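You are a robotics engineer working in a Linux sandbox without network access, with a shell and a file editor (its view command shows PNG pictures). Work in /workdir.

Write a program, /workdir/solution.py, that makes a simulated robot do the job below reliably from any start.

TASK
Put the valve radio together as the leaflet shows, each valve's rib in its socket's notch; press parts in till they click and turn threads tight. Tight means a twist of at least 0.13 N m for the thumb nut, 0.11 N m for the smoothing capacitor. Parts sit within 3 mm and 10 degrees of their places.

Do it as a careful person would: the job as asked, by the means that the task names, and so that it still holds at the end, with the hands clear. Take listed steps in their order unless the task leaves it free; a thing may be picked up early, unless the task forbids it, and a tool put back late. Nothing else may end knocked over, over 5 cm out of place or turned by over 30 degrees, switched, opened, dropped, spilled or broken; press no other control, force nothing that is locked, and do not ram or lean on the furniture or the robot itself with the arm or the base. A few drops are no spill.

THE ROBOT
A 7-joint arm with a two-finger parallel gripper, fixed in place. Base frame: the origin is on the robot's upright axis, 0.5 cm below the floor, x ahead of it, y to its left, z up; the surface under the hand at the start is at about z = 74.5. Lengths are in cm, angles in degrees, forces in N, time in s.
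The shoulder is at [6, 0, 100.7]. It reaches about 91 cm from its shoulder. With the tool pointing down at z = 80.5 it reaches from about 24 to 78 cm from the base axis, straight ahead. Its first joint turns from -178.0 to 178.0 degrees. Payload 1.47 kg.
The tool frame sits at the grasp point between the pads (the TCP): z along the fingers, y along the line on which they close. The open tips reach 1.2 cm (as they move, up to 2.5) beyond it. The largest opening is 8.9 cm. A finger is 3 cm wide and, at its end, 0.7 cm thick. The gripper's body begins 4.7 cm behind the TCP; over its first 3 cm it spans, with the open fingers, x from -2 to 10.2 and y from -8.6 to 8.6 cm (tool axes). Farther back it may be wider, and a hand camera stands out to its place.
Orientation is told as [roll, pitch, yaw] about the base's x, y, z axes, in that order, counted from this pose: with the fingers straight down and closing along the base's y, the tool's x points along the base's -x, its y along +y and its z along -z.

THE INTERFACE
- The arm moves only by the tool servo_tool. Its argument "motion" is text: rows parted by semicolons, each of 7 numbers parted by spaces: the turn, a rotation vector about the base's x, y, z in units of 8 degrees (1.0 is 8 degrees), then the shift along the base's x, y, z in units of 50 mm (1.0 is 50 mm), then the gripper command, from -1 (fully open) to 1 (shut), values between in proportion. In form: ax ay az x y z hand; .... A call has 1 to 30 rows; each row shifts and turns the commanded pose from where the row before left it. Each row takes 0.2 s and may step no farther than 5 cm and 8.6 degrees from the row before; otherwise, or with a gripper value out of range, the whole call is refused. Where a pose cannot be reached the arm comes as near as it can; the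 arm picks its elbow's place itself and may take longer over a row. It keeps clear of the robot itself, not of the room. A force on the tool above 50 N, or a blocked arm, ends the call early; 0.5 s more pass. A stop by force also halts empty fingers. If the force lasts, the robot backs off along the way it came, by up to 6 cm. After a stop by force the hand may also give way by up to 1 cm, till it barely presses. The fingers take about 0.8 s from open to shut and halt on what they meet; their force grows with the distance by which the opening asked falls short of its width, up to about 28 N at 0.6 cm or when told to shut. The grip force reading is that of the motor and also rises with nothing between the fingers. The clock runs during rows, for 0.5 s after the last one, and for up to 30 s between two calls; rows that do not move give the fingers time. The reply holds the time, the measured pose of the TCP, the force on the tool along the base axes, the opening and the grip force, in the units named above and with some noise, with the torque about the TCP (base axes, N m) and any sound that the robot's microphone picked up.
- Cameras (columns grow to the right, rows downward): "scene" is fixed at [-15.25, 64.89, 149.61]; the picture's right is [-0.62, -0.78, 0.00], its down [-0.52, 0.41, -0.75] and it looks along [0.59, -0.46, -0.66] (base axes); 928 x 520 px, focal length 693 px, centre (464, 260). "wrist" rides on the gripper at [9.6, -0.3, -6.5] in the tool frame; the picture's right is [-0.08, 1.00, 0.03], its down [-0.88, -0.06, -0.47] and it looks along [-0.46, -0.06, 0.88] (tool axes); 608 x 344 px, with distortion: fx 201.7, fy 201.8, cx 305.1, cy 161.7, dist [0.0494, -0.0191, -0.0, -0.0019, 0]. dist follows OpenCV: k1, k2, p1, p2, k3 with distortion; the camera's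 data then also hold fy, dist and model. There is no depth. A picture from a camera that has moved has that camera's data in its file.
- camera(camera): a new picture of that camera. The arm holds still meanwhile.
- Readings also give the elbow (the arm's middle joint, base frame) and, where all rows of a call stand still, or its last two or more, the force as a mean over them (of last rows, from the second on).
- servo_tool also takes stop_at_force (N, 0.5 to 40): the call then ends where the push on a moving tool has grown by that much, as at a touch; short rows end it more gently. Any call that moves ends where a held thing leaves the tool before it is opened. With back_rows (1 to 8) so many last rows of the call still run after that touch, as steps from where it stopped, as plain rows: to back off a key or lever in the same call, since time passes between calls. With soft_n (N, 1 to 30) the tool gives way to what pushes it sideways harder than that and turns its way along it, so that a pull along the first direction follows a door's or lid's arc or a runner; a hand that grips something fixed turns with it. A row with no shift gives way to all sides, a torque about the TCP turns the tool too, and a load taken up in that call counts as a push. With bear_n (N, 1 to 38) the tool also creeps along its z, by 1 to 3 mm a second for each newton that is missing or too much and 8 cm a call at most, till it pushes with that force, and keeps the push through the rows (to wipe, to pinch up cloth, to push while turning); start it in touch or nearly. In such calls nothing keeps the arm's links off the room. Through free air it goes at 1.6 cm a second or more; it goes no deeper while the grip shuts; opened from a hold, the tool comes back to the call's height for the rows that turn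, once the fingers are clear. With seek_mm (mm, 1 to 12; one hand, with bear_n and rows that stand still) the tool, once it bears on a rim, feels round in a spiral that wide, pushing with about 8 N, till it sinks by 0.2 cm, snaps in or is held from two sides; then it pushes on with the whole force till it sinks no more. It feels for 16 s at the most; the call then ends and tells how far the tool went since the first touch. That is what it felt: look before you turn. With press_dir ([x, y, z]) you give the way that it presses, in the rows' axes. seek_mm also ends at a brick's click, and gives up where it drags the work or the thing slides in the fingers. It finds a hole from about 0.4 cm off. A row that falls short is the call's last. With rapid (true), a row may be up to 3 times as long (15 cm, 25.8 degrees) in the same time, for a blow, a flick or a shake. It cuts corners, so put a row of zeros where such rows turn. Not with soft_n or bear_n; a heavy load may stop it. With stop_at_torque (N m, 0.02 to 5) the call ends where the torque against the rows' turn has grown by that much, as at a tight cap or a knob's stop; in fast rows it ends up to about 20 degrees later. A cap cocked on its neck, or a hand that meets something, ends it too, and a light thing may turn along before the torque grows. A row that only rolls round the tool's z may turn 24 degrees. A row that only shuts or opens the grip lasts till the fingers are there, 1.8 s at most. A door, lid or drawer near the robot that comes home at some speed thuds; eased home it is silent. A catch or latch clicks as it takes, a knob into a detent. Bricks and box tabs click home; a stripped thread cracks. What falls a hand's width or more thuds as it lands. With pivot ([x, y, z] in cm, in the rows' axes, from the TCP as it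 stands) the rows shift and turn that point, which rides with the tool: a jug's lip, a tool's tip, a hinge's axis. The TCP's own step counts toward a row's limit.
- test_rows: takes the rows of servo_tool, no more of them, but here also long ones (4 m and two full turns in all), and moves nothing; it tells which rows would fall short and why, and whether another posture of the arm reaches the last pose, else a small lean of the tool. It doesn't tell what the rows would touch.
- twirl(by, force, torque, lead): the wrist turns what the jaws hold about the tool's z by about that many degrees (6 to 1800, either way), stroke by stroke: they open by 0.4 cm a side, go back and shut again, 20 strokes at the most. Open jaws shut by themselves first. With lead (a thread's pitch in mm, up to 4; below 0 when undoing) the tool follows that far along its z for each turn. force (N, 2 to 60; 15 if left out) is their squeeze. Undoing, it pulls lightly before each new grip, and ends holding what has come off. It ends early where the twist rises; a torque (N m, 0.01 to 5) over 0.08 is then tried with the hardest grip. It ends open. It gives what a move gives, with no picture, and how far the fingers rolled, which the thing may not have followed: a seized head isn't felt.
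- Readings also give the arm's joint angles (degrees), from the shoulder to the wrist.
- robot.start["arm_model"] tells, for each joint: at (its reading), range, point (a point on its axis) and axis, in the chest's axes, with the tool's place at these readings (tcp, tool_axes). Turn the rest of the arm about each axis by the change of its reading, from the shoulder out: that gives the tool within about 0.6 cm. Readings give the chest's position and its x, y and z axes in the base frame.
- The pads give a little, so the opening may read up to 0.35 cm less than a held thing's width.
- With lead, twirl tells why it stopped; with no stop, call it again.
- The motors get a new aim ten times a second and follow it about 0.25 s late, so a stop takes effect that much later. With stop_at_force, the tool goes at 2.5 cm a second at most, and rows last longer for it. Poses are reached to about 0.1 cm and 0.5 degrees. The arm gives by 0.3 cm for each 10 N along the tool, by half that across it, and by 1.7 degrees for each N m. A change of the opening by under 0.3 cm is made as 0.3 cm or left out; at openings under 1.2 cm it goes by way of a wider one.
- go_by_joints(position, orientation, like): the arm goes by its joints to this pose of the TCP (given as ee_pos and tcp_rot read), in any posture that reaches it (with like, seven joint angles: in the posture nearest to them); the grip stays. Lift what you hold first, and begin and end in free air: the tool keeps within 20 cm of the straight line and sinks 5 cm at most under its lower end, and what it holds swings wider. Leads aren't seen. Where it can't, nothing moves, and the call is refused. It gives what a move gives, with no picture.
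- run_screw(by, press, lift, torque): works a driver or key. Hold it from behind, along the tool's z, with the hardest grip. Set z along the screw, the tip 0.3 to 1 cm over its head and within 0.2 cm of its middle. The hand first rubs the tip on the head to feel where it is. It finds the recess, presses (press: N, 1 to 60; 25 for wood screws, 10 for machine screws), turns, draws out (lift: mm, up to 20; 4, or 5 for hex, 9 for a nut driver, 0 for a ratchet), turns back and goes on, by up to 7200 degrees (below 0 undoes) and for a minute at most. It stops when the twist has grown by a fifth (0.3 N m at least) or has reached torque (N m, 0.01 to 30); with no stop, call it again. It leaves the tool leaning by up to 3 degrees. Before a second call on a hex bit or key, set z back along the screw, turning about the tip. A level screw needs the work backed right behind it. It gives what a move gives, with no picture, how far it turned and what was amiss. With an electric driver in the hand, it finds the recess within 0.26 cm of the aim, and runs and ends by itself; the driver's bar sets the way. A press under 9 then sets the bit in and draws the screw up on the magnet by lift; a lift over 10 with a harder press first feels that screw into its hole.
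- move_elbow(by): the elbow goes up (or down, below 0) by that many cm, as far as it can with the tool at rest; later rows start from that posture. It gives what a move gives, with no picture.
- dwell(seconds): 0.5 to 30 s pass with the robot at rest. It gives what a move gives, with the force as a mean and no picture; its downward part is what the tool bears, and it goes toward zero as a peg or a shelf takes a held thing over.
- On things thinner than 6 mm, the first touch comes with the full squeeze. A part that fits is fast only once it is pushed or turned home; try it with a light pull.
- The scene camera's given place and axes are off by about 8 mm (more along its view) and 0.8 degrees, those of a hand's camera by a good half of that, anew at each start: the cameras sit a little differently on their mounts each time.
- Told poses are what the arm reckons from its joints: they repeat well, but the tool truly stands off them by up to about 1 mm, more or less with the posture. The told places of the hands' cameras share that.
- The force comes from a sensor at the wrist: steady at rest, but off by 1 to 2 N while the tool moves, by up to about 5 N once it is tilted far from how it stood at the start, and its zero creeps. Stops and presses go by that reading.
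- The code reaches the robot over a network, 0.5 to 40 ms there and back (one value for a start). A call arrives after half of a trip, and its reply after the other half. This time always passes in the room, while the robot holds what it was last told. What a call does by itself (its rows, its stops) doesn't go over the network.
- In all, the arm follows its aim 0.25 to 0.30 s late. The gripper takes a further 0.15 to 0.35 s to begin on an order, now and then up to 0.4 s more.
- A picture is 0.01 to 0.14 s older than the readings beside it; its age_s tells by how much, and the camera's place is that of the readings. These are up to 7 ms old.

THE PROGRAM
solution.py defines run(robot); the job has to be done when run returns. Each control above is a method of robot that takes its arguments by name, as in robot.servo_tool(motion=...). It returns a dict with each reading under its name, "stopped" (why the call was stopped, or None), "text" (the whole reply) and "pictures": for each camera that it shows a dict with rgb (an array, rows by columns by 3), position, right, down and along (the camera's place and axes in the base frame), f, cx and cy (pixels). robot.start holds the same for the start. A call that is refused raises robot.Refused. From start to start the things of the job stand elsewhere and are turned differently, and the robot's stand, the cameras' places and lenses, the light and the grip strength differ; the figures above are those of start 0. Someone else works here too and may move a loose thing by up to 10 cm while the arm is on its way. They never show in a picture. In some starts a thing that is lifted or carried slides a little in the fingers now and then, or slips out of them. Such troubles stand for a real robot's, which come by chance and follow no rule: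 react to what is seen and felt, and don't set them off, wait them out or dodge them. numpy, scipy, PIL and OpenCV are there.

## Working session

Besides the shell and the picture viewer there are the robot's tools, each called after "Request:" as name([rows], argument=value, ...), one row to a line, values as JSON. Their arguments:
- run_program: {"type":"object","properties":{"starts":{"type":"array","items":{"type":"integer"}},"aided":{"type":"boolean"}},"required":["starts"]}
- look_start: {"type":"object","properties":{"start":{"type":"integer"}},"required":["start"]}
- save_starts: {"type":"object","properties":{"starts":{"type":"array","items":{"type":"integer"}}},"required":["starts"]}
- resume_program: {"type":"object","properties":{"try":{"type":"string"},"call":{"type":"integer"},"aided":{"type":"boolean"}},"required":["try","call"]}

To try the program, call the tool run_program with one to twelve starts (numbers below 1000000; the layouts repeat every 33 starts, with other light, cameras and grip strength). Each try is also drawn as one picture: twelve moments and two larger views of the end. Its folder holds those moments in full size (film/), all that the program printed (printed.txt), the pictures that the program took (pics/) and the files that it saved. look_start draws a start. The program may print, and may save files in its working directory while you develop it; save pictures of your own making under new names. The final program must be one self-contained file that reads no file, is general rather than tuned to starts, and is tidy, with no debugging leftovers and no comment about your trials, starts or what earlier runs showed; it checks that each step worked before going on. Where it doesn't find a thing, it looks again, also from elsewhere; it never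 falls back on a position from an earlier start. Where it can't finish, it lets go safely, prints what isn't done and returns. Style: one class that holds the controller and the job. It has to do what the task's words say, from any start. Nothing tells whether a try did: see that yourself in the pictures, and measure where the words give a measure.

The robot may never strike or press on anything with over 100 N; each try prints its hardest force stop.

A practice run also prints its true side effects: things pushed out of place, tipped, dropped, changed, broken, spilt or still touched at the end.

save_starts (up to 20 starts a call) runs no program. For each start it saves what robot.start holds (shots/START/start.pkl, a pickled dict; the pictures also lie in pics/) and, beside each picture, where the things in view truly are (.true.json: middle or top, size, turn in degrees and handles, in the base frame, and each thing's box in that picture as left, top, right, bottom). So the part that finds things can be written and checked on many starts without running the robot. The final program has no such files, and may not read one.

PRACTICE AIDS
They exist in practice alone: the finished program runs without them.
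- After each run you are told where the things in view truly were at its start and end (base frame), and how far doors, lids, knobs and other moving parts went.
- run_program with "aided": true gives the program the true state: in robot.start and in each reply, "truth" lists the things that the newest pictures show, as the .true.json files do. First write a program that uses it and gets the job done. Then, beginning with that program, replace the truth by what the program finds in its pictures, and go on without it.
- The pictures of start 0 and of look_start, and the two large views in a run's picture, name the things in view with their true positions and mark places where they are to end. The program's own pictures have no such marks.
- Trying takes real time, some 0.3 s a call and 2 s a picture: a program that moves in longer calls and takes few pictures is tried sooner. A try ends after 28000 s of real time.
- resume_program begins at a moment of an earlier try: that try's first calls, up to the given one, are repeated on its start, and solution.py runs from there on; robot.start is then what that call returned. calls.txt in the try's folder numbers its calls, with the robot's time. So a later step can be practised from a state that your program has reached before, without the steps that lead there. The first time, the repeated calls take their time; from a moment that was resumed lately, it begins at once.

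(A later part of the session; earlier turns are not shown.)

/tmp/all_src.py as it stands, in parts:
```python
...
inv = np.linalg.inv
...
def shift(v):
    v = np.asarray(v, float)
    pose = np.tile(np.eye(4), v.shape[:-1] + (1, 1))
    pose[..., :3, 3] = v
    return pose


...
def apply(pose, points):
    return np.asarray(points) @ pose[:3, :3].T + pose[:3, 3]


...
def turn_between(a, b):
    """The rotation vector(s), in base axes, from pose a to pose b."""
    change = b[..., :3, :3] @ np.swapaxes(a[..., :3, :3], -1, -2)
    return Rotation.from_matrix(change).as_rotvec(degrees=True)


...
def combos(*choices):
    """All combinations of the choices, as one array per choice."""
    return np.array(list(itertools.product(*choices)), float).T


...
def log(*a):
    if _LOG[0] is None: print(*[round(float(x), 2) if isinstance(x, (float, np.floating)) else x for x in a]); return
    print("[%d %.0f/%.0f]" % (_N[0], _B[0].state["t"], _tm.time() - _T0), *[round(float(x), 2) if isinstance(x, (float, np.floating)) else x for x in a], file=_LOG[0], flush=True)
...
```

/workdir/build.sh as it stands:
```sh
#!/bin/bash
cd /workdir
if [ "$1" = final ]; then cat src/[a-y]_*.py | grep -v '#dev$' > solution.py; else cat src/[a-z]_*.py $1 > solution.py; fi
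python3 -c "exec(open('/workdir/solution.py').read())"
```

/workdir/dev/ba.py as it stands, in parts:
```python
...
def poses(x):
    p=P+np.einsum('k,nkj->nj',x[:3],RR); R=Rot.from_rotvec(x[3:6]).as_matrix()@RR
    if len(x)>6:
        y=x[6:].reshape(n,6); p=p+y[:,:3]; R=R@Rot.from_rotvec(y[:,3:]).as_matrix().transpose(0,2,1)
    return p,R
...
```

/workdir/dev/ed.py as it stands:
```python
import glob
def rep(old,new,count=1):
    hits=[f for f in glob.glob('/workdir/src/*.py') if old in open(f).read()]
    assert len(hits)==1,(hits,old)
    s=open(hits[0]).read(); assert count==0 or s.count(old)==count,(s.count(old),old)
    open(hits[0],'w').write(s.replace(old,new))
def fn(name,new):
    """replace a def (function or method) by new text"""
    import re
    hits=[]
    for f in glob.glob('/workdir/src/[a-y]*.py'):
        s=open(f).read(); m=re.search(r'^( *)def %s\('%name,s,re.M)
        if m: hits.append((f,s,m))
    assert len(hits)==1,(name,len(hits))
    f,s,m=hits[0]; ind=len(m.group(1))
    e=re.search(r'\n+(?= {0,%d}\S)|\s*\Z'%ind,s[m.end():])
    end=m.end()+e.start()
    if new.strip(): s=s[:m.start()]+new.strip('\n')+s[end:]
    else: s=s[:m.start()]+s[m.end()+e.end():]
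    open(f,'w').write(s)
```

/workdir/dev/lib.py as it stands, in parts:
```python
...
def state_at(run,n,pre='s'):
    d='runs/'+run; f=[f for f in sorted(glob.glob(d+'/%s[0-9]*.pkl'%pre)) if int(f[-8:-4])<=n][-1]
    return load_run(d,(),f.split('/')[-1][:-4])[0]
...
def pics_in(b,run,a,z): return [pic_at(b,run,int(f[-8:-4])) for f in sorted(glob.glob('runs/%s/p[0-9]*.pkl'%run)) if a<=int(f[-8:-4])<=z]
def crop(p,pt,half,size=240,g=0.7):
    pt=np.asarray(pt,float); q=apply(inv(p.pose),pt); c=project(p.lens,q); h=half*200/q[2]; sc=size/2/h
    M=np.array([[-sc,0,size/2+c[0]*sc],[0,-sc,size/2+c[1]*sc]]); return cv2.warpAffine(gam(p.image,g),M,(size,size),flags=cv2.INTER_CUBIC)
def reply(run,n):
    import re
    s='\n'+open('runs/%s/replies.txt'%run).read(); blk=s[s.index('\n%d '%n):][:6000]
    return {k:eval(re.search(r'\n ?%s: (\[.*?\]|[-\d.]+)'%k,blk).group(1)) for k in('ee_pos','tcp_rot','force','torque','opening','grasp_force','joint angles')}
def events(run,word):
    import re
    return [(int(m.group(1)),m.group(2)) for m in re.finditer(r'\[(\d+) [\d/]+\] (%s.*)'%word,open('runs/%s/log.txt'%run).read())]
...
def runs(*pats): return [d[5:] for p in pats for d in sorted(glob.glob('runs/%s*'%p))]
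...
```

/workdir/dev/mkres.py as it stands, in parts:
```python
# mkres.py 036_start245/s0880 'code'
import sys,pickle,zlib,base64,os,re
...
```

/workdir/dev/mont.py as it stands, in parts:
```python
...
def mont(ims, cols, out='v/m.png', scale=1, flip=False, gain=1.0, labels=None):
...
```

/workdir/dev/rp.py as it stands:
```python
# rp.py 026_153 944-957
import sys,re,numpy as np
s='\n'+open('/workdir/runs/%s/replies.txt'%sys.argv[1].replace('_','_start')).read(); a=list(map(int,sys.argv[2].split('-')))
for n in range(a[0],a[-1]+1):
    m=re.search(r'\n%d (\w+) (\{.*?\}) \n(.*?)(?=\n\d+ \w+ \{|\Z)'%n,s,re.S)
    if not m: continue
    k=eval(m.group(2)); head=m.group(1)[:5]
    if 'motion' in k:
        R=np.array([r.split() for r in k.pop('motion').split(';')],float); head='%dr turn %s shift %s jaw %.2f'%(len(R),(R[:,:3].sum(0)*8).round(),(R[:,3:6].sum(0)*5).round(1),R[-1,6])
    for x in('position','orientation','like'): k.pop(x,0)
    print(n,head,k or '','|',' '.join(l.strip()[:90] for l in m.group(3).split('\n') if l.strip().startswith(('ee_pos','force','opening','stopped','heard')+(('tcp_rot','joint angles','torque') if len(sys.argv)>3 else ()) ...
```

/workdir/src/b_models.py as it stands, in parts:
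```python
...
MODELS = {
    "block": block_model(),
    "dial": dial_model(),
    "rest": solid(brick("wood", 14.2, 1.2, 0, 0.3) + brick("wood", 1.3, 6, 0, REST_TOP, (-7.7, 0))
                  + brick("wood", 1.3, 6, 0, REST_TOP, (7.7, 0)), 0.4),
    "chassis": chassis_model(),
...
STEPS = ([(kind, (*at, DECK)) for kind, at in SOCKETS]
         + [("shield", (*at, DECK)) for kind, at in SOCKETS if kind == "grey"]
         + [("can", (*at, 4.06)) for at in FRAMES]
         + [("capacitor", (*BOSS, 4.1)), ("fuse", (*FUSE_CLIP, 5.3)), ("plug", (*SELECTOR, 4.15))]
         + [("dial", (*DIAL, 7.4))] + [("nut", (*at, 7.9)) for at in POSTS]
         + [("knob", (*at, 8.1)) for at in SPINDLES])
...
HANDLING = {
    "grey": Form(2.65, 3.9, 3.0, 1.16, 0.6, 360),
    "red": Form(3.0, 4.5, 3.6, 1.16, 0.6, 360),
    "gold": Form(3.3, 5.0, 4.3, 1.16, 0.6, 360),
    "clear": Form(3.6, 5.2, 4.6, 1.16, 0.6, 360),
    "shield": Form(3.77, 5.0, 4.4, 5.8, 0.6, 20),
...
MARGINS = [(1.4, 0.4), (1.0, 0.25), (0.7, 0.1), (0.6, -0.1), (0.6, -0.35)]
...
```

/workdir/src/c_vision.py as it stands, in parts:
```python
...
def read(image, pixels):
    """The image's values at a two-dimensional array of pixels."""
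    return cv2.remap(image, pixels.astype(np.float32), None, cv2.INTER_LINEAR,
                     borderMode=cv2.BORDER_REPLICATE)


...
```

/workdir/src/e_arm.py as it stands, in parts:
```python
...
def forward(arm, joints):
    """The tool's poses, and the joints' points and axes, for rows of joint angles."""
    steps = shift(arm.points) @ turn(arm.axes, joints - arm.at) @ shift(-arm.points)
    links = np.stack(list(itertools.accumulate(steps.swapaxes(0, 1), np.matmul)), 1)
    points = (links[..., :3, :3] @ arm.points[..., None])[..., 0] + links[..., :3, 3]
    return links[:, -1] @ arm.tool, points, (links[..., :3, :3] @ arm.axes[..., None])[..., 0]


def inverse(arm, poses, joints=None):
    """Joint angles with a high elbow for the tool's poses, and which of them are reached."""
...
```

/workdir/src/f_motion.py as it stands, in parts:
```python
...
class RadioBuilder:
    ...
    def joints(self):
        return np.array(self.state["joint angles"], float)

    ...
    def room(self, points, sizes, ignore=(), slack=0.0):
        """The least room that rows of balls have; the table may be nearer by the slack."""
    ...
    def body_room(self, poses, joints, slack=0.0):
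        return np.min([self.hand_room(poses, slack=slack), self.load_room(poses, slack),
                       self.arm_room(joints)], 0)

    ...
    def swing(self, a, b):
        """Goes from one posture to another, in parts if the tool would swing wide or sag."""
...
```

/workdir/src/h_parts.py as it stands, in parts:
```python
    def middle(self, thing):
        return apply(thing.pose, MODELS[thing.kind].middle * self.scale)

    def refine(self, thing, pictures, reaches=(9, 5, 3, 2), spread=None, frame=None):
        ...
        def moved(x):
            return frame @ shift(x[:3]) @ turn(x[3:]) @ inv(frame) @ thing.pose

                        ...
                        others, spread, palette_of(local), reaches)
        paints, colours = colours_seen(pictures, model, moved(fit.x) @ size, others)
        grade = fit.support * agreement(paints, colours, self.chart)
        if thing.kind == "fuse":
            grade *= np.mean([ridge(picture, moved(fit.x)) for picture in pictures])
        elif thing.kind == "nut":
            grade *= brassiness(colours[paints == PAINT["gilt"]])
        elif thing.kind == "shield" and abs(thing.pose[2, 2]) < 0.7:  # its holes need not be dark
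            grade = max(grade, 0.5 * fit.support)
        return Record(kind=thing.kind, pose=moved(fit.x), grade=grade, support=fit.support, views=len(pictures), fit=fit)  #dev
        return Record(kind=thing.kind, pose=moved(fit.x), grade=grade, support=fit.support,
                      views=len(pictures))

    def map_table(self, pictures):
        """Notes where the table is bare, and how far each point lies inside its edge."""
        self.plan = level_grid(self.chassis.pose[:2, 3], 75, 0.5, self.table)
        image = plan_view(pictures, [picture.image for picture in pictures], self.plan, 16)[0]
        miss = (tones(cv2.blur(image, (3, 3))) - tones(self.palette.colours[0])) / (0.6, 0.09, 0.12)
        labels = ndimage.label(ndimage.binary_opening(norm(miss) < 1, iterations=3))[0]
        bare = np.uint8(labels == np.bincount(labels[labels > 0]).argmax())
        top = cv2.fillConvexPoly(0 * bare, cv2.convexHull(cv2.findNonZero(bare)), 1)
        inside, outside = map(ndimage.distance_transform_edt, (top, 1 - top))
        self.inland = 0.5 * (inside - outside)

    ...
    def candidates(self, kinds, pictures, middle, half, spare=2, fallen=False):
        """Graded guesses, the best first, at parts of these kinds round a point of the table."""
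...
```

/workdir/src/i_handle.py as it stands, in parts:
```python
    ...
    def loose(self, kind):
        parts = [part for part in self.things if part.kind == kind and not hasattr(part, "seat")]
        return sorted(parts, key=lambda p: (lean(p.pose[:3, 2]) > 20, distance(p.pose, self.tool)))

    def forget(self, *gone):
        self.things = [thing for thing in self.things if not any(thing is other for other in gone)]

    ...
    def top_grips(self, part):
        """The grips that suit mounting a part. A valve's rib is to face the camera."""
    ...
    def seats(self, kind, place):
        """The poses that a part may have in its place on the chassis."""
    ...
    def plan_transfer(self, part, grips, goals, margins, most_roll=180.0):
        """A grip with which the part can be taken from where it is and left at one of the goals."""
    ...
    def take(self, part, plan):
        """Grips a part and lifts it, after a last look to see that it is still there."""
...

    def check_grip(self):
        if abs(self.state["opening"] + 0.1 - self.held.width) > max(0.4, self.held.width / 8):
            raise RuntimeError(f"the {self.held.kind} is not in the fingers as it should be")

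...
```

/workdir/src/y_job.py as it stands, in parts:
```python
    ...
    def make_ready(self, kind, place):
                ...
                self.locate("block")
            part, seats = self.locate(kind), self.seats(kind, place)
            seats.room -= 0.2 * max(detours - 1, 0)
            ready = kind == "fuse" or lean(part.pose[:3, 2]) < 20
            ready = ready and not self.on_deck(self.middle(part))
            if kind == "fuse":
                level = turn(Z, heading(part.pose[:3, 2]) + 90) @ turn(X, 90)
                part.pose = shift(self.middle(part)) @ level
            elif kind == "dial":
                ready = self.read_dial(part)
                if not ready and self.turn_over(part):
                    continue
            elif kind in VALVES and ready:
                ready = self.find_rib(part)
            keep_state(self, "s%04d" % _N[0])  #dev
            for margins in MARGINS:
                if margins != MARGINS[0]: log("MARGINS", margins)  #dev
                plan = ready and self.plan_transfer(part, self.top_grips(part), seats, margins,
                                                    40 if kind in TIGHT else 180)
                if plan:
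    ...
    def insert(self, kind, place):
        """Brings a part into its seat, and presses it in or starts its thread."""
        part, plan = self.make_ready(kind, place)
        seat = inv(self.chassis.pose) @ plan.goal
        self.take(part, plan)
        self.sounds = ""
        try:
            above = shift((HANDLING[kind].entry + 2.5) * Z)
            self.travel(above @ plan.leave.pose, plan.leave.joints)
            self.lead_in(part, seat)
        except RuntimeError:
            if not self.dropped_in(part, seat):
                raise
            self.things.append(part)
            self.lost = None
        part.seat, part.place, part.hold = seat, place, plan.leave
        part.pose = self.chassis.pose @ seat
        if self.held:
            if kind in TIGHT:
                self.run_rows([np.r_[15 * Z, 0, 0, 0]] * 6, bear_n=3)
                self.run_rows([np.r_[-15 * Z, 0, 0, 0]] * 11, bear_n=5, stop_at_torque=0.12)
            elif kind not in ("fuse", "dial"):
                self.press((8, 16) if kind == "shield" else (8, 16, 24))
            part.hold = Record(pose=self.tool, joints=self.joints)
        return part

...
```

```bash
cd /workdir && for n in 710-711 736-737 762-763; do python3 dev/rp.py 041_1009 $n | cut -c1-170; done; python3 dev/rp.py 041_1015 764-781 | cut -c1-190; rm -f v/m.png; cat > /tmp/t.py <<'EOF'
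exec(open('/workdir/dev/lib.py').read())
r='041_start1015'; b=state_at(r,809); ims=[];L=[]
for p in pics_in(b,r,762,845):
    if p.n<815 or p.n>835: ims.append(crop(p,(29.5,-25,80.2),3.5,260)); L.append(str(p.n))
r='041_start1009'; b=state_at(r,704); print(b.scale)
for p in pics_in(b,r,700,709): ims.append(crop(p,(36.1,-11.6,76.2),4,260)); L.append(str(p.n))
mont(ims,5,labels=L)
EOF
python3 /tmp/t.py
```

```text
710 1r turn [0. 0. 0.] shift [0. 0. 0.] jaw 1.00  | ee_pos: [36.2, -11.13, 78.57] force: [-0.2, 0.4, 0.5] opening: 1.72
711 3r turn [0. 0. 0.] shift [0. 0. 3.] jaw 1.00  | ee_pos: [36.14, -11.13, 81.55] force: [0.2, 0.5, -1.8] opening: 1.72
736 1r turn [0. 0. 0.] shift [0. 0. 0.] jaw 1.00  | ee_pos: [36.08, -12.02, 78.47] force: [0.0, 0.4, 0.7] opening: 1.72
737 3r turn [0. 0. 0.] shift [0. 0. 3.] jaw 1.00  | ee_pos: [36.08, -12.02, 81.53] force: [0.1, 0.2, -1.3] opening: 1.72
762 1r turn [0. 0. 0.] shift [0. 0. 0.] jaw 1.00  | ee_pos: [36.11, -11.63, 78.62] force: [0.4, 0.1, 0.0] opening: 0.99
763 3r turn [0. 0. 0.] shift [0. 0. 3.] jaw 1.00  | ee_pos: [36.06, -11.65, 81.69] force: [0.3, 0.5, 0.2] opening: 0.99
764 15r turn [ 0.  0. -0.] shift [ 0.   0.  -1.8] jaw 1.00 {'stop_at_force': 4} | ee_pos: [29.4, -24.88, 83.04] force: [1.1, 1.0, -0.5] opening: 3.93 stopped in row 9: the force on the tool 
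766 1r turn [0. 0. 0.] shift [0. 0. 0.] jaw -0.05  | ee_pos: [29.4, -24.88, 83.15] force: [0.5, 1.1, 0.1] opening: 4.64
767 1r turn [0. 0. 0.] shift [0. 0. 0.] jaw -0.05  | ee_pos: [29.39, -24.88, 83.14] force: [0.4, 1.3, 0.0] opening: 4.64
768 4r turn [0. 0. 0.] shift [-0.2  0.2  4.5] jaw -0.05  | ee_pos: [29.18, -24.64, 87.57] force: [0.9, 1.4, 0.0] opening: 4.64
769 2r turn [ 0. -0.  0.] shift [ 0.2 -0.2 -1.9] jaw -0.05  | ee_pos: [29.41, -24.84, 85.66] force: [0.8, 1.3, 0.2] opening: 4.64
770 1r turn [0. 0. 0.] shift [0. 0. 0.] jaw 1.00  | ee_pos: [29.44, -24.84, 85.66] force: [0.8, 1.4, 0.2] opening: 0.0
771 2r turn [-0. -0.  0.] shift [-0.  -0.  -1.3] jaw 1.00  | ee_pos: [29.39, -24.84, 84.39] force: [0.7, 1.3, 0.2] opening: 0.0
772 14r turn [-0. -0.  0.] shift [ 0.  -0.  -1.6] jaw 1.00 {'stop_at_force': 3} | ee_pos: [29.4, -24.89, 83.64] force: [0.6, 1.3, 0.6] opening: 0.0 stopped in row 10: the force on the tool c
773 4r turn [0. 0. 0.] shift [0. 0. 0.] jaw 1.00 {'bear_n': 8} | ee_pos: [29.47, -24.98, 83.37] force: [0.0, 1.1, 5.0] opening: 0.0
774 4r turn [0. 0. 0.] shift [-0.1  0.1  0. ] jaw 1.00 {'bear_n': 16} | ee_pos: [29.53, -25.01, 82.79] force: [0.4, 2.0, 9.7] opening: 0.0 heard: snap
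775 4r turn [0. 0. 0.] shift [ 0.1 -0.1  0. ] jaw 1.00 {'bear_n': 1.5} | ee_pos: [29.44, -24.91, 82.81] force: [0.7, 1.5, 3.0] opening: 0.0
776 3r turn [0. 0. 0.] shift [0. 0. 3.] jaw 1.00  | ee_pos: [29.44, -24.88, 85.69] force: [0.5, 1.5, 0.2] opening: 0.0
777 1r turn [0. 0. 0.] shift [-0.   0.  -0.1] jaw 1.00  | ee_pos: [29.35, -24.92, 85.63] force: [0.8, 1.3, 0.4] opening: 0.0
778 1r turn [0. 0. 0.] shift [0. 0. 0.] jaw 1.00  | ee_pos: [29.36, -24.92, 85.65] force: [0.9, 1.2, 0.3] opening: 0.0
779 2r turn [-0. -0.  0.] shift [ 0.   0.  -1.3] jaw 1.00  | ee_pos: [29.45, -24.87, 84.35] force: [0.9, 1.4, 0.1] opening: 0.0
780 14r turn [-0. -0.  0.] shift [-0.   0.  -1.6] jaw 1.00 {'stop_at_force': 3} | ee_pos: [29.42, -24.88, 82.82] force: [0.8, 1.1, 0.7] opening: 0.0
781 3r turn [0. 0. 0.] shift [0. 0. 3.] jaw 1.00  | ee_pos: [29.41, -24.85, 85.8] force: [0.7, 1.2, 0.0] opening: 0.0
1.02944114373749
```

View /workdir/v/m.png

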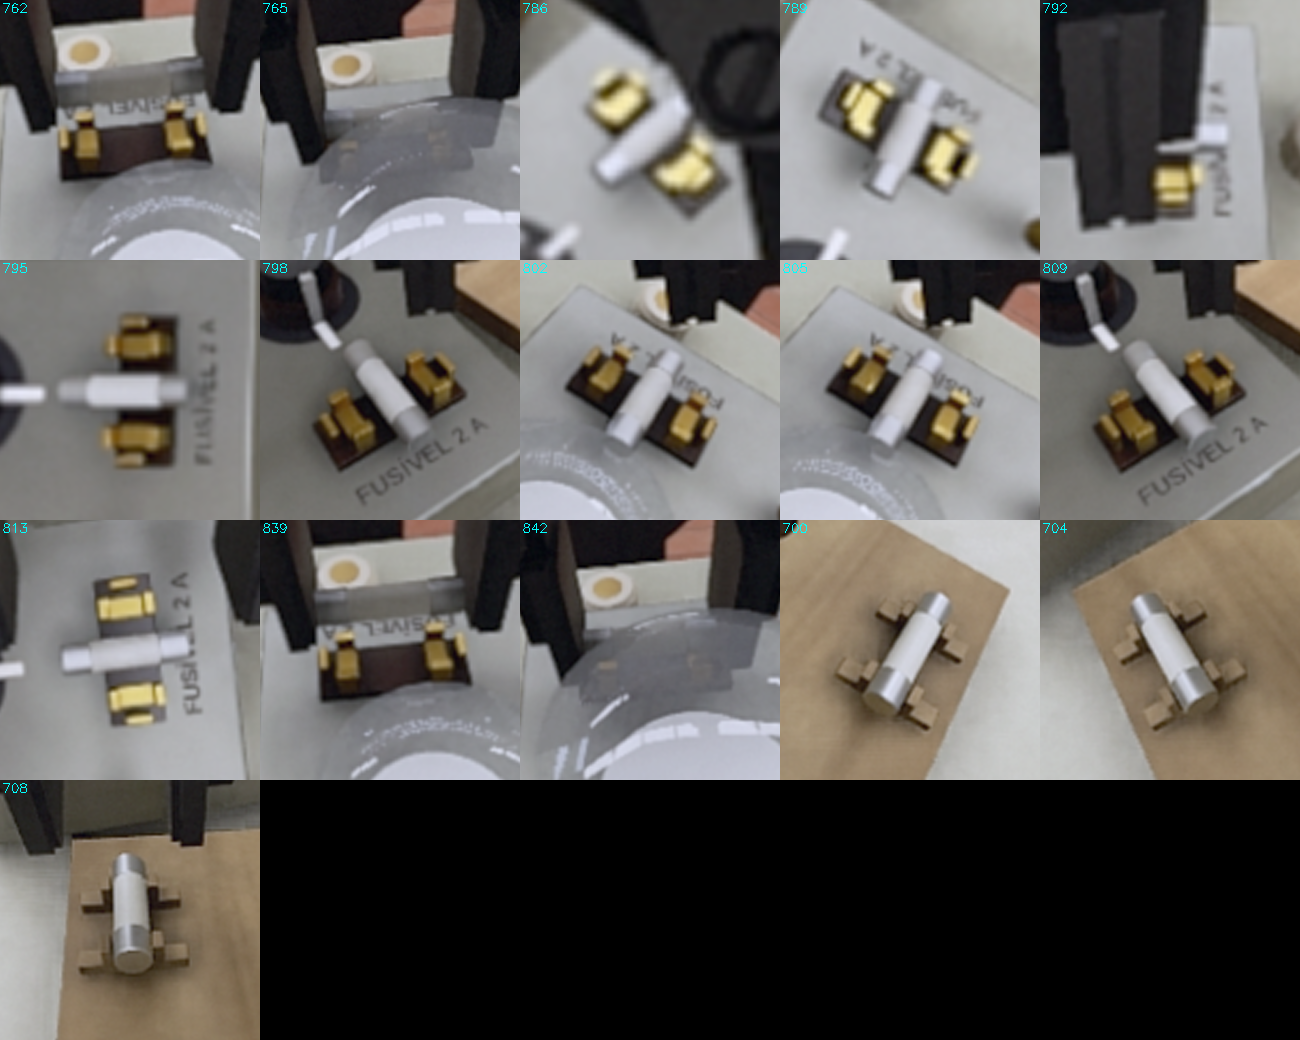

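```bash
cd /workdir && cat > /tmp/e.py <<'EOF'
exec(open('/workdir/dev/ed.py').read())
rep('''            grade = max(grade, 0.5 * fit.support)
''','''            grade = max(grade, 0.5 * fit.support)
        elif thing.kind == "dial" and self.cuts_work(moved(fit.x)):  # a shaded wall looks like it
            grade = 0.0
''')
rep('''    def map_table(self, pictures):''','''    def cuts_work(self, pose):
        """Whether the dial, at a pose, would pass through the chassis or what is mounted on it."""
        spine = apply(pose, combos(range(-11, 12), (0,), (0.5, 1.5)).T)
        others = [part for kind in set(MODELS) - {"chassis"} for part in self.loose(kind)]
        return self.room(spine[None], 0.0, others, 99)[0] < -0.6

    def map_table(self, pictures):''')
rep('''    def check_grip(self):''','''    def line_up(self, joints):
        """Turns a long load as it will lie in a posture, so that it needn't swing over the work."""
        roll = np.clip(joints[6] + self.joints[0] - joints[0], -160, 160)
        way = np.linspace(self.joints, np.r_[self.joints[:6], roll], 60)
        log("line up", self.joints[6], roll, self.body_room(forward(self.arm, way)[0], way).min())  #dev
        if self.body_room(forward(self.arm, way)[0], way).min() > 1:
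            self.swing(way[0], way[-1])

    def check_grip(self):''')
rep('''            above = shift((HANDLING[kind].entry + 2.5) * Z)
''','''            if kind == "dial":
                self.line_up(plan.leave.joints)
            above = shift((HANDLING[kind].entry + 2.5) * Z)
''')
EOF
python3 /tmp/e.py; cat > /tmp/t.py <<'EOF'
exec(open('/workdir/dev/lib.py').read())
r='041_start1016'
for n in (967,979,1001,1013,1035):
    b=state_at(r,n); print(n,b.cuts_work(b.loose('dial')[0].pose),end=' ')
b=state_at(r,967); b.forget(*b.loose('dial'))
for a,z,h in ((878,886,24),(899,945,64),(946,951,16),(952,959,16),(960,967,16),(1023,1028,16)):
    P=pics_in(b,r,a,z); c=b.candidates(['dial'],P,np.array([48,24,74.6]),h,2,True)
    print('\n',a,len(P),[(round(float(g.grade),2),b.middle(g).round().tolist()) for g in c[:3]],end='')
print()
for r,ns in (('036_start245',(850,880,925)),('039_start245',(6,34))):
    for n in ns: b=state_at(r,n); print(b.cuts_work(b.loose('dial')[0].pose),end=' ')
print(b.cuts_work(b.seats('dial',STEPS[12][1]).poses[0]))
for r in runs('041','036'):
    n=events(r,'plan dial')[0][0]; b=state_at(r,n); d=b.loose('dial')[0]
    _l=log; log=lambda *a:0
    plan=b.plan_transfer(d,b.top_grips(d),b.seats(*STEPS[12]),MARGINS[0]); log=_l
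    if not plan: print(r,'none'); continue
    b.held=d; d.grip=inv(plan.grip); b.width=6.1; j=inverse(b.arm,(shift(3*Z)@plan.take.pose)[None],plan.take.joints)[0][0]; b.state=dict(b.state); b.state['joint angles']=j
    b.swing=lambda a,c: print('   off',turn_between(forward(b.arm,c[None])[0][0],plan.leave.pose)[2].round(),end=' ')
    b.line_up(plan.leave.joints)
EOF
python3 /tmp/t.py
```

```text
967 True 979 True 1001 True 1013 True 1035 True 
 878 3 [(0.16, [71.0, 27.0, 79.0]), (0.15, [71.0, 27.0, 78.0]), (0.06, [48.0, 28.0, 79.0])]
 899 15 [(0.09, [52.0, 25.0, 79.0]), (0.09, [52.0, 25.0, 79.0]), (0.08, [47.0, 32.0, 79.0])]
 946 2 [(0.15, [33.0, 34.0, 79.0]), (0.09, [34.0, 34.0, 83.0]), (0.09, [34.0, 34.0, 83.0])]
 952 2 [(0.64, [52.0, 24.0, 75.0]), (0.26, [51.0, 26.0, 75.0]), (0.11, [31.0, 36.0, 80.0])]
 960 2 [(0.26, [47.0, 30.0, 78.0]), (0.2, [48.0, 28.0, 80.0]), (0.17, [48.0, 28.0, 79.0])]
 1023 2 [(0.32, [51.0, 26.0, 77.0]), (0.26, [51.0, 26.0, 78.0]), (0.21, [48.0, 29.0, 79.0])]
False False False Traceback (most recent call last):
  File "/tmp/t.py", line 11, in <module>
    for n in ns: b=state_at(r,n); print(b.cuts_work(b.loose('dial')[0].pose),end=' ')
                   ~~~~~~~~^^^^^
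  File "<string>", line 63, in state_at
IndexError: list index out of range
```

```bash
cd /workdir && cat /tmp/t.py && grep -n "def cuts_work" -A22 src/h_parts.py && grep -n "def line_up" -A32 src/i_handle.py
```

```text
exec(open('/workdir/dev/lib.py').read())
r='041_start1016'
for n in (967,979,1001,1013,1035):
    b=state_at(r,n); print(n,b.cuts_work(b.loose('dial')[0].pose),end=' ')
b=state_at(r,967); b.forget(*b.loose('dial'))
for a,z,h in ((878,886,24),(899,945,64),(946,951,16),(952,959,16),(960,967,16),(1023,1028,16)):
    P=pics_in(b,r,a,z); c=b.candidates(['dial'],P,np.array([48,24,74.6]),h,2,True)
    print('\n',a,len(P),[(round(float(g.grade),2),b.middle(g).round().tolist()) for g in c[:3]],end='')
print()
for r,ns in (('036_start245',(850,880,925)),('039_start245',(6,34))):
    for n in ns: b=state_at(r,n); print(b.cuts_work(b.loose('dial')[0].pose),end=' ')
print(b.cuts_work(b.seats('dial',STEPS[12][1]).poses[0]))
for r in runs('041','036'):
    n=events(r,'plan dial')[0][0]; b=state_at(r,n); d=b.loose('dial')[0]
    _l=log; log=lambda *a:0
    plan=b.plan_transfer(d,b.top_grips(d),b.seats(*STEPS[12]),MARGINS[0]); log=_l
    if not plan: print(r,'none'); continue
    b.held=d; d.grip=inv(plan.grip); b.width=6.1; j=inverse(b.arm,(shift(3*Z)@plan.take.pose)[None],plan.take.joints)[0][0]; b.state=dict(b.state); b.state['joint angles']=j
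    b.swing=lambda a,c: print('   off',turn_between(forward(b.arm,c[None])[0][0],plan.leave.pose)[2].round(),end=' ')
    b.line_up(plan.leave.joints)
42:    def cuts_work(self, pose):
43-        """Whether the dial, at a pose, would pass through the chassis or what is mounted on it."""
44-        spine = apply(pose, combos(range(-11, 12), (0,), (0.5, 1.5)).T)
45-        others = [part for kind in set(MODELS) - {"chassis"} for part in self.loose(kind)]
46-        return self.room(spine[None], 0.0, others, 99)[0] < -0.6
47-
48-    def map_table(self, pictures):
49-        """Notes where the table is bare, and how far each point lies inside its edge."""
50-        self.plan = level_grid(self.chassis.pose[:2, 3], 75, 0.5, self.table)
51-        image = plan_view(pictures, [picture.image for picture in pictures], self.plan, 16)[0]
52-        miss = (tones(cv2.blur(image, (3, 3))) - tones(self.palette.colours[0])) / (0.6, 0.09, 0.12)
53-        labels = ndimage.label(ndimage.binary_opening(norm(miss) < 1, iterations=3))[0]
54-        bare = np.uint8(labels == np.bincount(labels[labels > 0]).argmax())
55-        top = cv2.fillConvexPoly(0 * bare, cv2.convexHull(cv2.findNonZero(bare)), 1)
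56-        inside, outside = map(ndimage.distance_transform_edt, (top, 1 - top))
57-        self.inland = 0.5 * (inside - outside)
58-
59-    def from_edge(self, points):
60-        column, row, _ = np.moveaxis(points - self.plan[0, 0], -1, 0) / 0.5
61-        return ndimage.map_coordinates(self.inland, [row, column], order=1, mode="nearest")
62-
63-    def over(self, thing, points):
64-        """Which of the points lie within a thing's outline, as seen from above."""
358:    def line_up(self, joints):
359-        """Turns a long load as it will lie in a posture, so that it needn't swing over the work."""
360-        roll = np.clip(joints[6] + self.joints[0] - joints[0], -160, 160)
361-        way = np.linspace(self.joints, np.r_[self.joints[:6], roll], 60)
362-        log("line up", self.joints[6], roll, self.body_room(forward(self.arm, way)[0], way).min())  #dev
363-        if self.body_room(forward(self.arm, way)[0], way).min() > 1:
364-            self.swing(way[0], way[-1])
365-
366-    def check_grip(self):
367-        if abs(self.state["opening"] + 0.1 - self.held.width) > max(0.4, self.held.width / 8):
368-            raise RuntimeError(f"the {self.held.kind} is not in the fingers as it should be")
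369-
370-    def see_grip(self, picture):
371-        """Corrects by a picture how the held part sits in the fingers, as it may have slid."""
372-        part, pads = self.held, self.tool @ shift(1.5 * Z)
373-        part.pose = self.tool @ part.grip
374-        freedom = np.array([1, 0.02, 1, 0.2, 12, 0.2])
375-        firm, slid = (self.refine(part, [picture], reaches, play * freedom, pads)
376-                      for reaches, play in (((3, 2), 0.03), ((16, 10, 5, 3, 2), 0.4)))
377-        log("in hand", part.kind, firm.support, slid.support, (inv(self.tool) @ slid.pose - part.grip)[:3, 3], turn_between(part.grip, inv(self.tool) @ slid.pose)); keep_fit("hand", slid)  #dev
378-        clear = slid.support > max(1.5 * firm.support, 0.45) and part.kind != "fuse"
379-        if clear and distance(slid.pose, part.pose) > 0.3:
380-            log("SLID")  #dev
381-            part.pose = slid.pose
382-        if part.kind in VALVES:
383-            kind, part.kind = part.kind, "rib"
384-            seen = self.refine(part, [picture], (7, 5, 3, 2), (0.01,) * 5 + (12,), part.pose)
385-            log("rib turn", seen.support, turn_between(part.pose, seen.pose)); keep_fit("rib", seen)  #dev
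386-            part.kind, part.pose = kind, seen.pose
387-        part.grip = inv(self.tool) @ part.pose
388-
389-    def let_go(self, part, margin):
390-        self.open_to(part.width + margin)
```

```bash
cd /workdir && cat src/y_job.py
```

```text
    # ---- mounting

    def make_ready(self, kind, place):
        """A part of a kind and a plan for mounting it; if need be it is stood up or moved first."""
        for detours in range(6):
            if kind == "plug":
                self.locate("block")
            part, seats = self.locate(kind), self.seats(kind, place)
            seats.room -= 0.2 * max(detours - 1, 0)
            ready = kind == "fuse" or lean(part.pose[:3, 2]) < 20
            ready = ready and not self.on_deck(self.middle(part))
            if kind == "fuse":
                level = turn(Z, heading(part.pose[:3, 2]) + 90) @ turn(X, 90)
                part.pose = shift(self.middle(part)) @ level
            elif kind == "dial":
                ready = self.read_dial(part)
                if not ready and self.turn_over(part):
                    continue
            elif kind in VALVES and ready:
                ready = self.find_rib(part)
            keep_state(self, "s%04d" % _N[0])  #dev
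            for margins in MARGINS:
                if margins != MARGINS[0]: log("MARGINS", margins)  #dev
                plan = ready and self.plan_transfer(part, self.top_grips(part), seats, margins,
                                                    40 if kind in TIGHT else 180)
                if plan:
                    return part, plan
                plan = self.plan_detour(part, margins)
                if plan:
                    break
            else:
                raise RuntimeError(f"there is no way to grip the {kind}")
            self.take(part, plan)
            self.put_down(part, plan)
        raise RuntimeError(f"the {kind} does not stay as it is put")

    def lead_in(self, part, seat):
        """Lowers the held part into its seat; from the rim it feels round, or tries anew."""
        form = HANDLING[part.kind]
        for twist in (0, 0, 5, -5):
            goal = seat @ turn(Z, twist * (part.kind in VALVES))
            over = shift((form.entry + 1.5) * Z)
            self.glide(over @ self.chassis.pose @ goal @ inv(part.grip), step=1.0)
            self.stay()
            self.check_grip()
            picture = self.snap()
            self.see_grip(picture)
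            if not self.fix_chassis([picture]) and not self.setbacks:
                raise RuntimeError("the chassis is not where it was")
            home = self.chassis.pose @ goal @ inv(part.grip)
            self.glide(shift(-0.7 * Z) @ over @ home, step=0.4)
            left = self.lower_to(home, 4)
            log("LEFT", part.kind, left, "of", form.entry); self.snap()  #dev
            if form.firm < left < form.entry + 0.6 and part.kind != "fuse":
                self.stay(3, bear_n=9, seek_mm=3)
                left = (self.tool - home)[2, 3]
                log("after seek", (self.tool - home)[:3, 3])  #dev
            self.check_grip()
            if left < form.firm or self.clicked:
                return
            self.rise(1.0)
        raise RuntimeError(f"the {part.kind} does not go into its seat")

    @property
    def clicked(self):
        return "snap" in self.sounds or "click" in self.sounds

    def press(self, forces):
        """Bears down harder and harder, while keeping the push straight, till there is a click."""
        start, moved = self.tool, np.zeros(3)
        for force in forces:
            if self.clicked or (start - self.tool)[2, 3] > 0.9:
                break
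            step = ((start - self.tool)[:3, 3] + 0.015 * np.array(self.state["force"])) * (1, 1, 0)
            moved += step
            if force <= 38:
                self.run_rows([np.r_[0, 0, 0, step]] + [np.zeros(6)] * 3, bear_n=force)
            else:
                step[2] = -0.03 * np.clip(force - self.state["force"][2], 0, 8)
                self.run_rows([np.r_[0, 0, 0, step / 3]] * 3)
            log("after bear", force, (self.tool - start)[:3, 3], np.array(self.state["force"]))  #dev
        self.run_rows([np.r_[0, 0, 0, -moved / 4]] * 4, bear_n=1.5)

    def work_in(self, fuse):
        """Rubs a fuse that has not clicked lengthwise, off the end stop that it may lie on."""
        axis = fuse.pose[:3, 2] * np.copysign(1, fuse.pose[:3, 2] @ self.state["force"])
        for way in (0.7, -1.5):
            if not self.clicked:
                log("WORK IN", way)  #dev
                self.run_rows([np.zeros(6)] * 3 + [np.r_[0, 0, 0, way * axis / 9]] * 9, bear_n=10)
                self.press((24, 31, 38))

    def push_on(self, part, forces):
        """Presses on a part with the shut fingers; gives how far above its place it then is."""
        top = apply(part.pose, MODELS[part.kind].points * self.scale)[:, 2].max()
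        ends = apply(self.tool, [(x, 0, tip(0)) for x in (-1.4, 1.4)])
        on_corner = np.ptp(ends[:, 2]) > 0.2 and part.kind not in (*VALVES, "fuse")
        end = ends[ends[:, 2].argmin()] if on_corner else ends.mean(0)
        goal = shift(np.r_[self.middle(part)[:2], top] - end) @ self.tool
        self.glide(shift(2.5 * Z) @ goal, step=1.5)
        self.open_to(0.0)
        self.glide(shift(1.2 * Z) @ goal, step=1.0)
        left = self.lower_to(goal, 3)
        log("top at", left)  #dev
        if forces and -0.3 < left < HANDLING[part.kind].firm + 0.2:
            self.press(forces)
            if part.kind == "fuse":
                self.work_in(part)
            left = (self.tool - goal)[2, 3]
        self.rise(3)
        return left

    def screw(self, part):
        """Turns a part till it is tight, in strokes that keep the hand's camera and the forearm
        away from the shoulder, and the finger tips off what is under the part."""
        level = (part.pose @ inv(part.grip))[2, 3] + max(self.felt_offset, 0) + 0.2
        for _ in range(22):
            if abs(self.joints[2] + 8) > 16:
                self.command("move_elbow", by=10)
            back = np.clip(self.joints[6] + 100, 100, 180)
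            self.run_rows([np.r_[back * Z, (level - self.tool[2, 3]) * Z] / 9] * 9)
            stopped = self.command("twirl", by=165, force=20, lead=1.2,
                                   torque=TIGHT[part.kind] + 0.05)
            if "twist" in str(stopped):
                return True
        return False

    def reach_round(self, part):
        """Brings the open fingers round a part in its seat."""
        self.open_to(part.width + 0.9)
        if distance(self.tool, part.hold.pose) > 0.5:
            self.travel(part.hold.pose @ shift(-4.5 * Z), part.hold.joints)
            self.feel_to(part.hold.pose, 6, 0.4)

    def pull_on(self, part):
        """Grips a mounted part again and tries it with a light pull; if it is loose, keeps it."""
        self.reach_round(part)
        self.held = part
        self.stay()
        self.check_grip()
        if self.feel_to(shift(1.5 * Z) @ self.aim, 4) < 0.9:
            del part.seat
            self.rise(HANDLING[part.kind].entry)
            raise RuntimeError(f"the {part.kind} is not fast")
        self.glide(part.hold.pose, step=0.2)
        self.let_go(part, 0.9)

    def dropped_in(self, part, seat):
        """Whether a part has slipped out of the fingers straight into its seat."""
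        home = self.chassis.pose @ seat
        self.stay(3)
        if self.state["opening"] > 0.6 or norm((self.tool - home)[:2, 3]) > 4:
            return False
        self.get_clear()
        part.pose = shift(0.3 * Z) @ home
        seen = self.refine(part, self.close_views(part), spread=(0.3, 0.3, 0.5, 4, 4, 4))
        log("DROPPED IN", seen.grade, (seen.pose - home)[:3, 3]); keep_fit("in", seen)  #dev
        return seen.grade > 0.4 and norm((seen.pose - home)[:2, 3]) < 0.35

    def insert(self, kind, place):
        """Brings a part into its seat, and presses it in or starts its thread."""
        part, plan = self.make_ready(kind, place)
        seat = inv(self.chassis.pose) @ plan.goal
        self.take(part, plan)
        self.sounds = ""
        try:
            if kind == "dial":
                self.line_up(plan.leave.joints)
            above = shift((HANDLING[kind].entry + 2.5) * Z)
            self.travel(above @ plan.leave.pose, plan.leave.joints)
            self.lead_in(part, seat)
        except RuntimeError:
            if not self.dropped_in(part, seat):
                raise
            self.things.append(part)
            self.lost = None
        part.seat, part.place, part.hold = seat, place, plan.leave
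        part.pose = self.chassis.pose @ seat
        if self.held:
            if kind in TIGHT:
                self.run_rows([np.r_[15 * Z, 0, 0, 0]] * 6, bear_n=3)
                self.run_rows([np.r_[-15 * Z, 0, 0, 0]] * 11, bear_n=5, stop_at_torque=0.12)
            elif kind not in ("fuse", "dial"):
                self.press((8, 16) if kind == "shield" else (8, 16, 24))
            part.hold = Record(pose=self.tool, joints=self.joints)
        return part

    def mount(self, kind, place):
        """Does one step of the leaflet, or the rest of it, and feels whether the part is home."""
        placed = [thing for thing in self.things
                  if hasattr(thing, "seat") and (thing.kind, thing.place) == (kind, place)]
        part = placed[0] if placed else self.insert(kind, place)
        self.reach_round(part)
        tight = kind in TIGHT and self.screw(part)
        self.let_go(part, 0.9)
        forces = (8, 16, 24, 31, 38, 38, 44) * (kind in CLICKING and not self.clicked)
        left = self.push_on(part, forces)
        if forces and left < -0.3:  # the fingers may have slid off it
            left = self.push_on(part, ())
        log("DONE", kind, tight or self.clicked, left)  #dev
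        if left < -0.3:
            self.forget(part)
            self.lost = self.middle(part)
            raise RuntimeError(f"the {kind} is not in its place")
        if kind in TIGHT and left > 0.1 and self.setbacks < 2:
            raise RuntimeError(f"the {kind} is not yet down")
        fast = self.clicked if kind in CLICKING else tight or kind not in TIGHT
        if kind == "fuse" and not fast:
            del part.seat
            raise RuntimeError("the fuse does not click in")
        if not fast or left > (0.45 if self.clicked else 0.28):
            self.pull_on(part)
            self.doubts.append(f"the {kind} holds, but may not be fully home")
        elif self.clicked:
            self.felt_offset += 0.3 * min(left, 0.2)
        for rest in self.loose("rest") * (kind == "dial"):
            rest = self.close_look(rest, False) or rest
            self.things.append(rest)

    # ---- setbacks and the whole job

    def get_clear(self):
        """Frees the hand after a step has gone wrong; a loose part that it holds is put back."""
        self.stay(3)
        if self.held and self.state["opening"] < 0.6:
            self.lost = self.tool[:3, 3]
            self.forget(self.held)
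            self.open_to(2.0)
        elif hasattr(self.held, "seat"):
            self.open_to(self.held.width + 0.9)
        if fold(self.joints[None])[0] > 177:
            self.command("move_elbow", by=5)
        for by in (3, -1):
            if "robot" not in str(self.run_rows(self.rows_through([shift(4 * Z) @ self.tool], 1))):
                break
            self.command("move_elbow", by=by)  # the arm is too near its own body
        if self.held:
            self.held.width = self.state["opening"] + 0.1
            self.put_down(self.held, self.held.way_back, 2.5)

    def recover(self):
        self.failures.append(self.bound_for)
        self.get_clear()
        if not self.unknown_height:
            self.check_chassis()
        if self.lost is not None:
            middle, self.lost = self.lost, None
            self.look_round(middle)

    def attempt(self, step, *arguments):
        """Does a step; after a setback, looks what is amiss and tries again."""
        self.failures = []
        for self.setbacks in itertools.count():
            try:
                if self.setbacks:
                    self.recover()
                return step(*arguments)
            except RuntimeError as trouble:
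                import traceback; log("TROUBLE", trouble, [(f.name, f.lineno) for f in traceback.extract_tb(trouble.__traceback__)][1:])  #dev
                keep_state(self, "t%04d" % _N[0])  #dev
                if self.setbacks >= 6:
                    raise
                continue  #dev
                print(f"Trying again, as {trouble}.")

    def withdraw(self):
        """Sets down whatever is still held, and lifts the hand away from the work."""
        try:
            self.get_clear()
        except RuntimeError:
            if self.held:
                self.feel_to(shift((self.table - self.tool[2, 3]) * Z) @ self.tool, 3, 0.4)
                self.open_to(self.held.width + 1.4)
        self.run_rows(self.rows_through([self.raised(self.tool, 20)], 1.5))

    def build(self):
        steps = list(STEPS)
        try:
            self.attempt(self.find_chassis)
            self.attempt(self.survey)
            self.unknown_height = 0.0
            while steps:
                self.attempt(self.mount, *steps[0])
                del steps[0]
        except (RuntimeError, LookupError) as trouble:
            import traceback; log("GIVE UP", traceback.format_exc())  #dev
            print(f"Stopped, as {trouble}. Not done:", ", ".join(kind for kind, _ in steps))
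        for doubt in self.doubts:
            print(f"Not certain: {doubt}.")
        self.withdraw()


def run(robot):
    RadioBuilder(robot).build()
```

```bash
cd /workdir && sed -i 's/combos(range(-11, 12), (0,), (0.5, 1.5))/combos(range(-11, 12), (-2, 0, 2), (0.5, 1.5))/' src/h_parts.py && sed -i "s/('039_start245',(6,34))/('039_start245',(34,))/" /tmp/t.py && ./build.sh && timeout 550 python3 /tmp/t.py 2>&1 | cut -c1-220 | tail -50
```

```text
967 True 979 True 1001 True 1013 True 1035 True 
 878 3 [(0.16, [71.0, 27.0, 79.0]), (0.15, [71.0, 27.0, 78.0]), (0.02, [71.0, 26.0, 76.0])]
 899 15 [(0.05, [55.0, 2.0, 80.0]), (0.02, [52.0, 27.0, 74.0]), (0.05, [55.0, 2.0, 79.0])]
 946 2 [(0.15, [33.0, 34.0, 79.0]), (0.09, [34.0, 34.0, 83.0]), (0.09, [34.0, 34.0, 83.0])]
 952 2 [(0.64, [52.0, 24.0, 75.0]), (0.26, [51.0, 26.0, 75.0]), (0.05, [51.0, 27.0, 78.0])]
 960 2 [(0.05, [46.0, 33.0, 82.0]), (0.04, [51.0, 26.0, 78.0]), (0.02, [46.0, 33.0, 82.0])]
 1023 2 [(0.32, [51.0, 26.0, 77.0]), (0.26, [51.0, 26.0, 78.0]), (0.13, [53.0, 23.0, 82.0])]
False False False False False
line up -60.06 36.64 2.32
   off -0.0 line up -35.09 -126.32 2.55
   off -0.0 line up -37.7 27.97 2.52
   off -0.0 line up -52.66 50.06 2.53
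   off -0.0 line up -32.75 46.95 2.11
   off 0.0 line up -18.01 61.89 2.36
   off -0.0 line up 140.5 42.19 2.43
   off -0.0 line up -23.05 57.86 2.03
   off 0.0 line up 114.11 -129.27 2.13
   off 0.0 line up -54.42 42.75 2.24
   off 0.0 line up -25.39 68.15 2.56
   off -0.0 line up 127.81 55.73 2.54
   off 0.0 line up -40.26 57.51 2.14
   off -0.0 line up 130.07 -124.45 2.39
   off -0.0 line up -40.37 40.28 2.22
   off -0.0 line up -38.57 56.69 2.48
   off -0.0 line up -54.56 59.9 2.32
   off 0.0 line up -35.97 57.82 2.27
   off -0.0 line up -32.62 56.88 2.44
   off -0.0 line up -26.51 64.3 2.18
   off 0.0 
```

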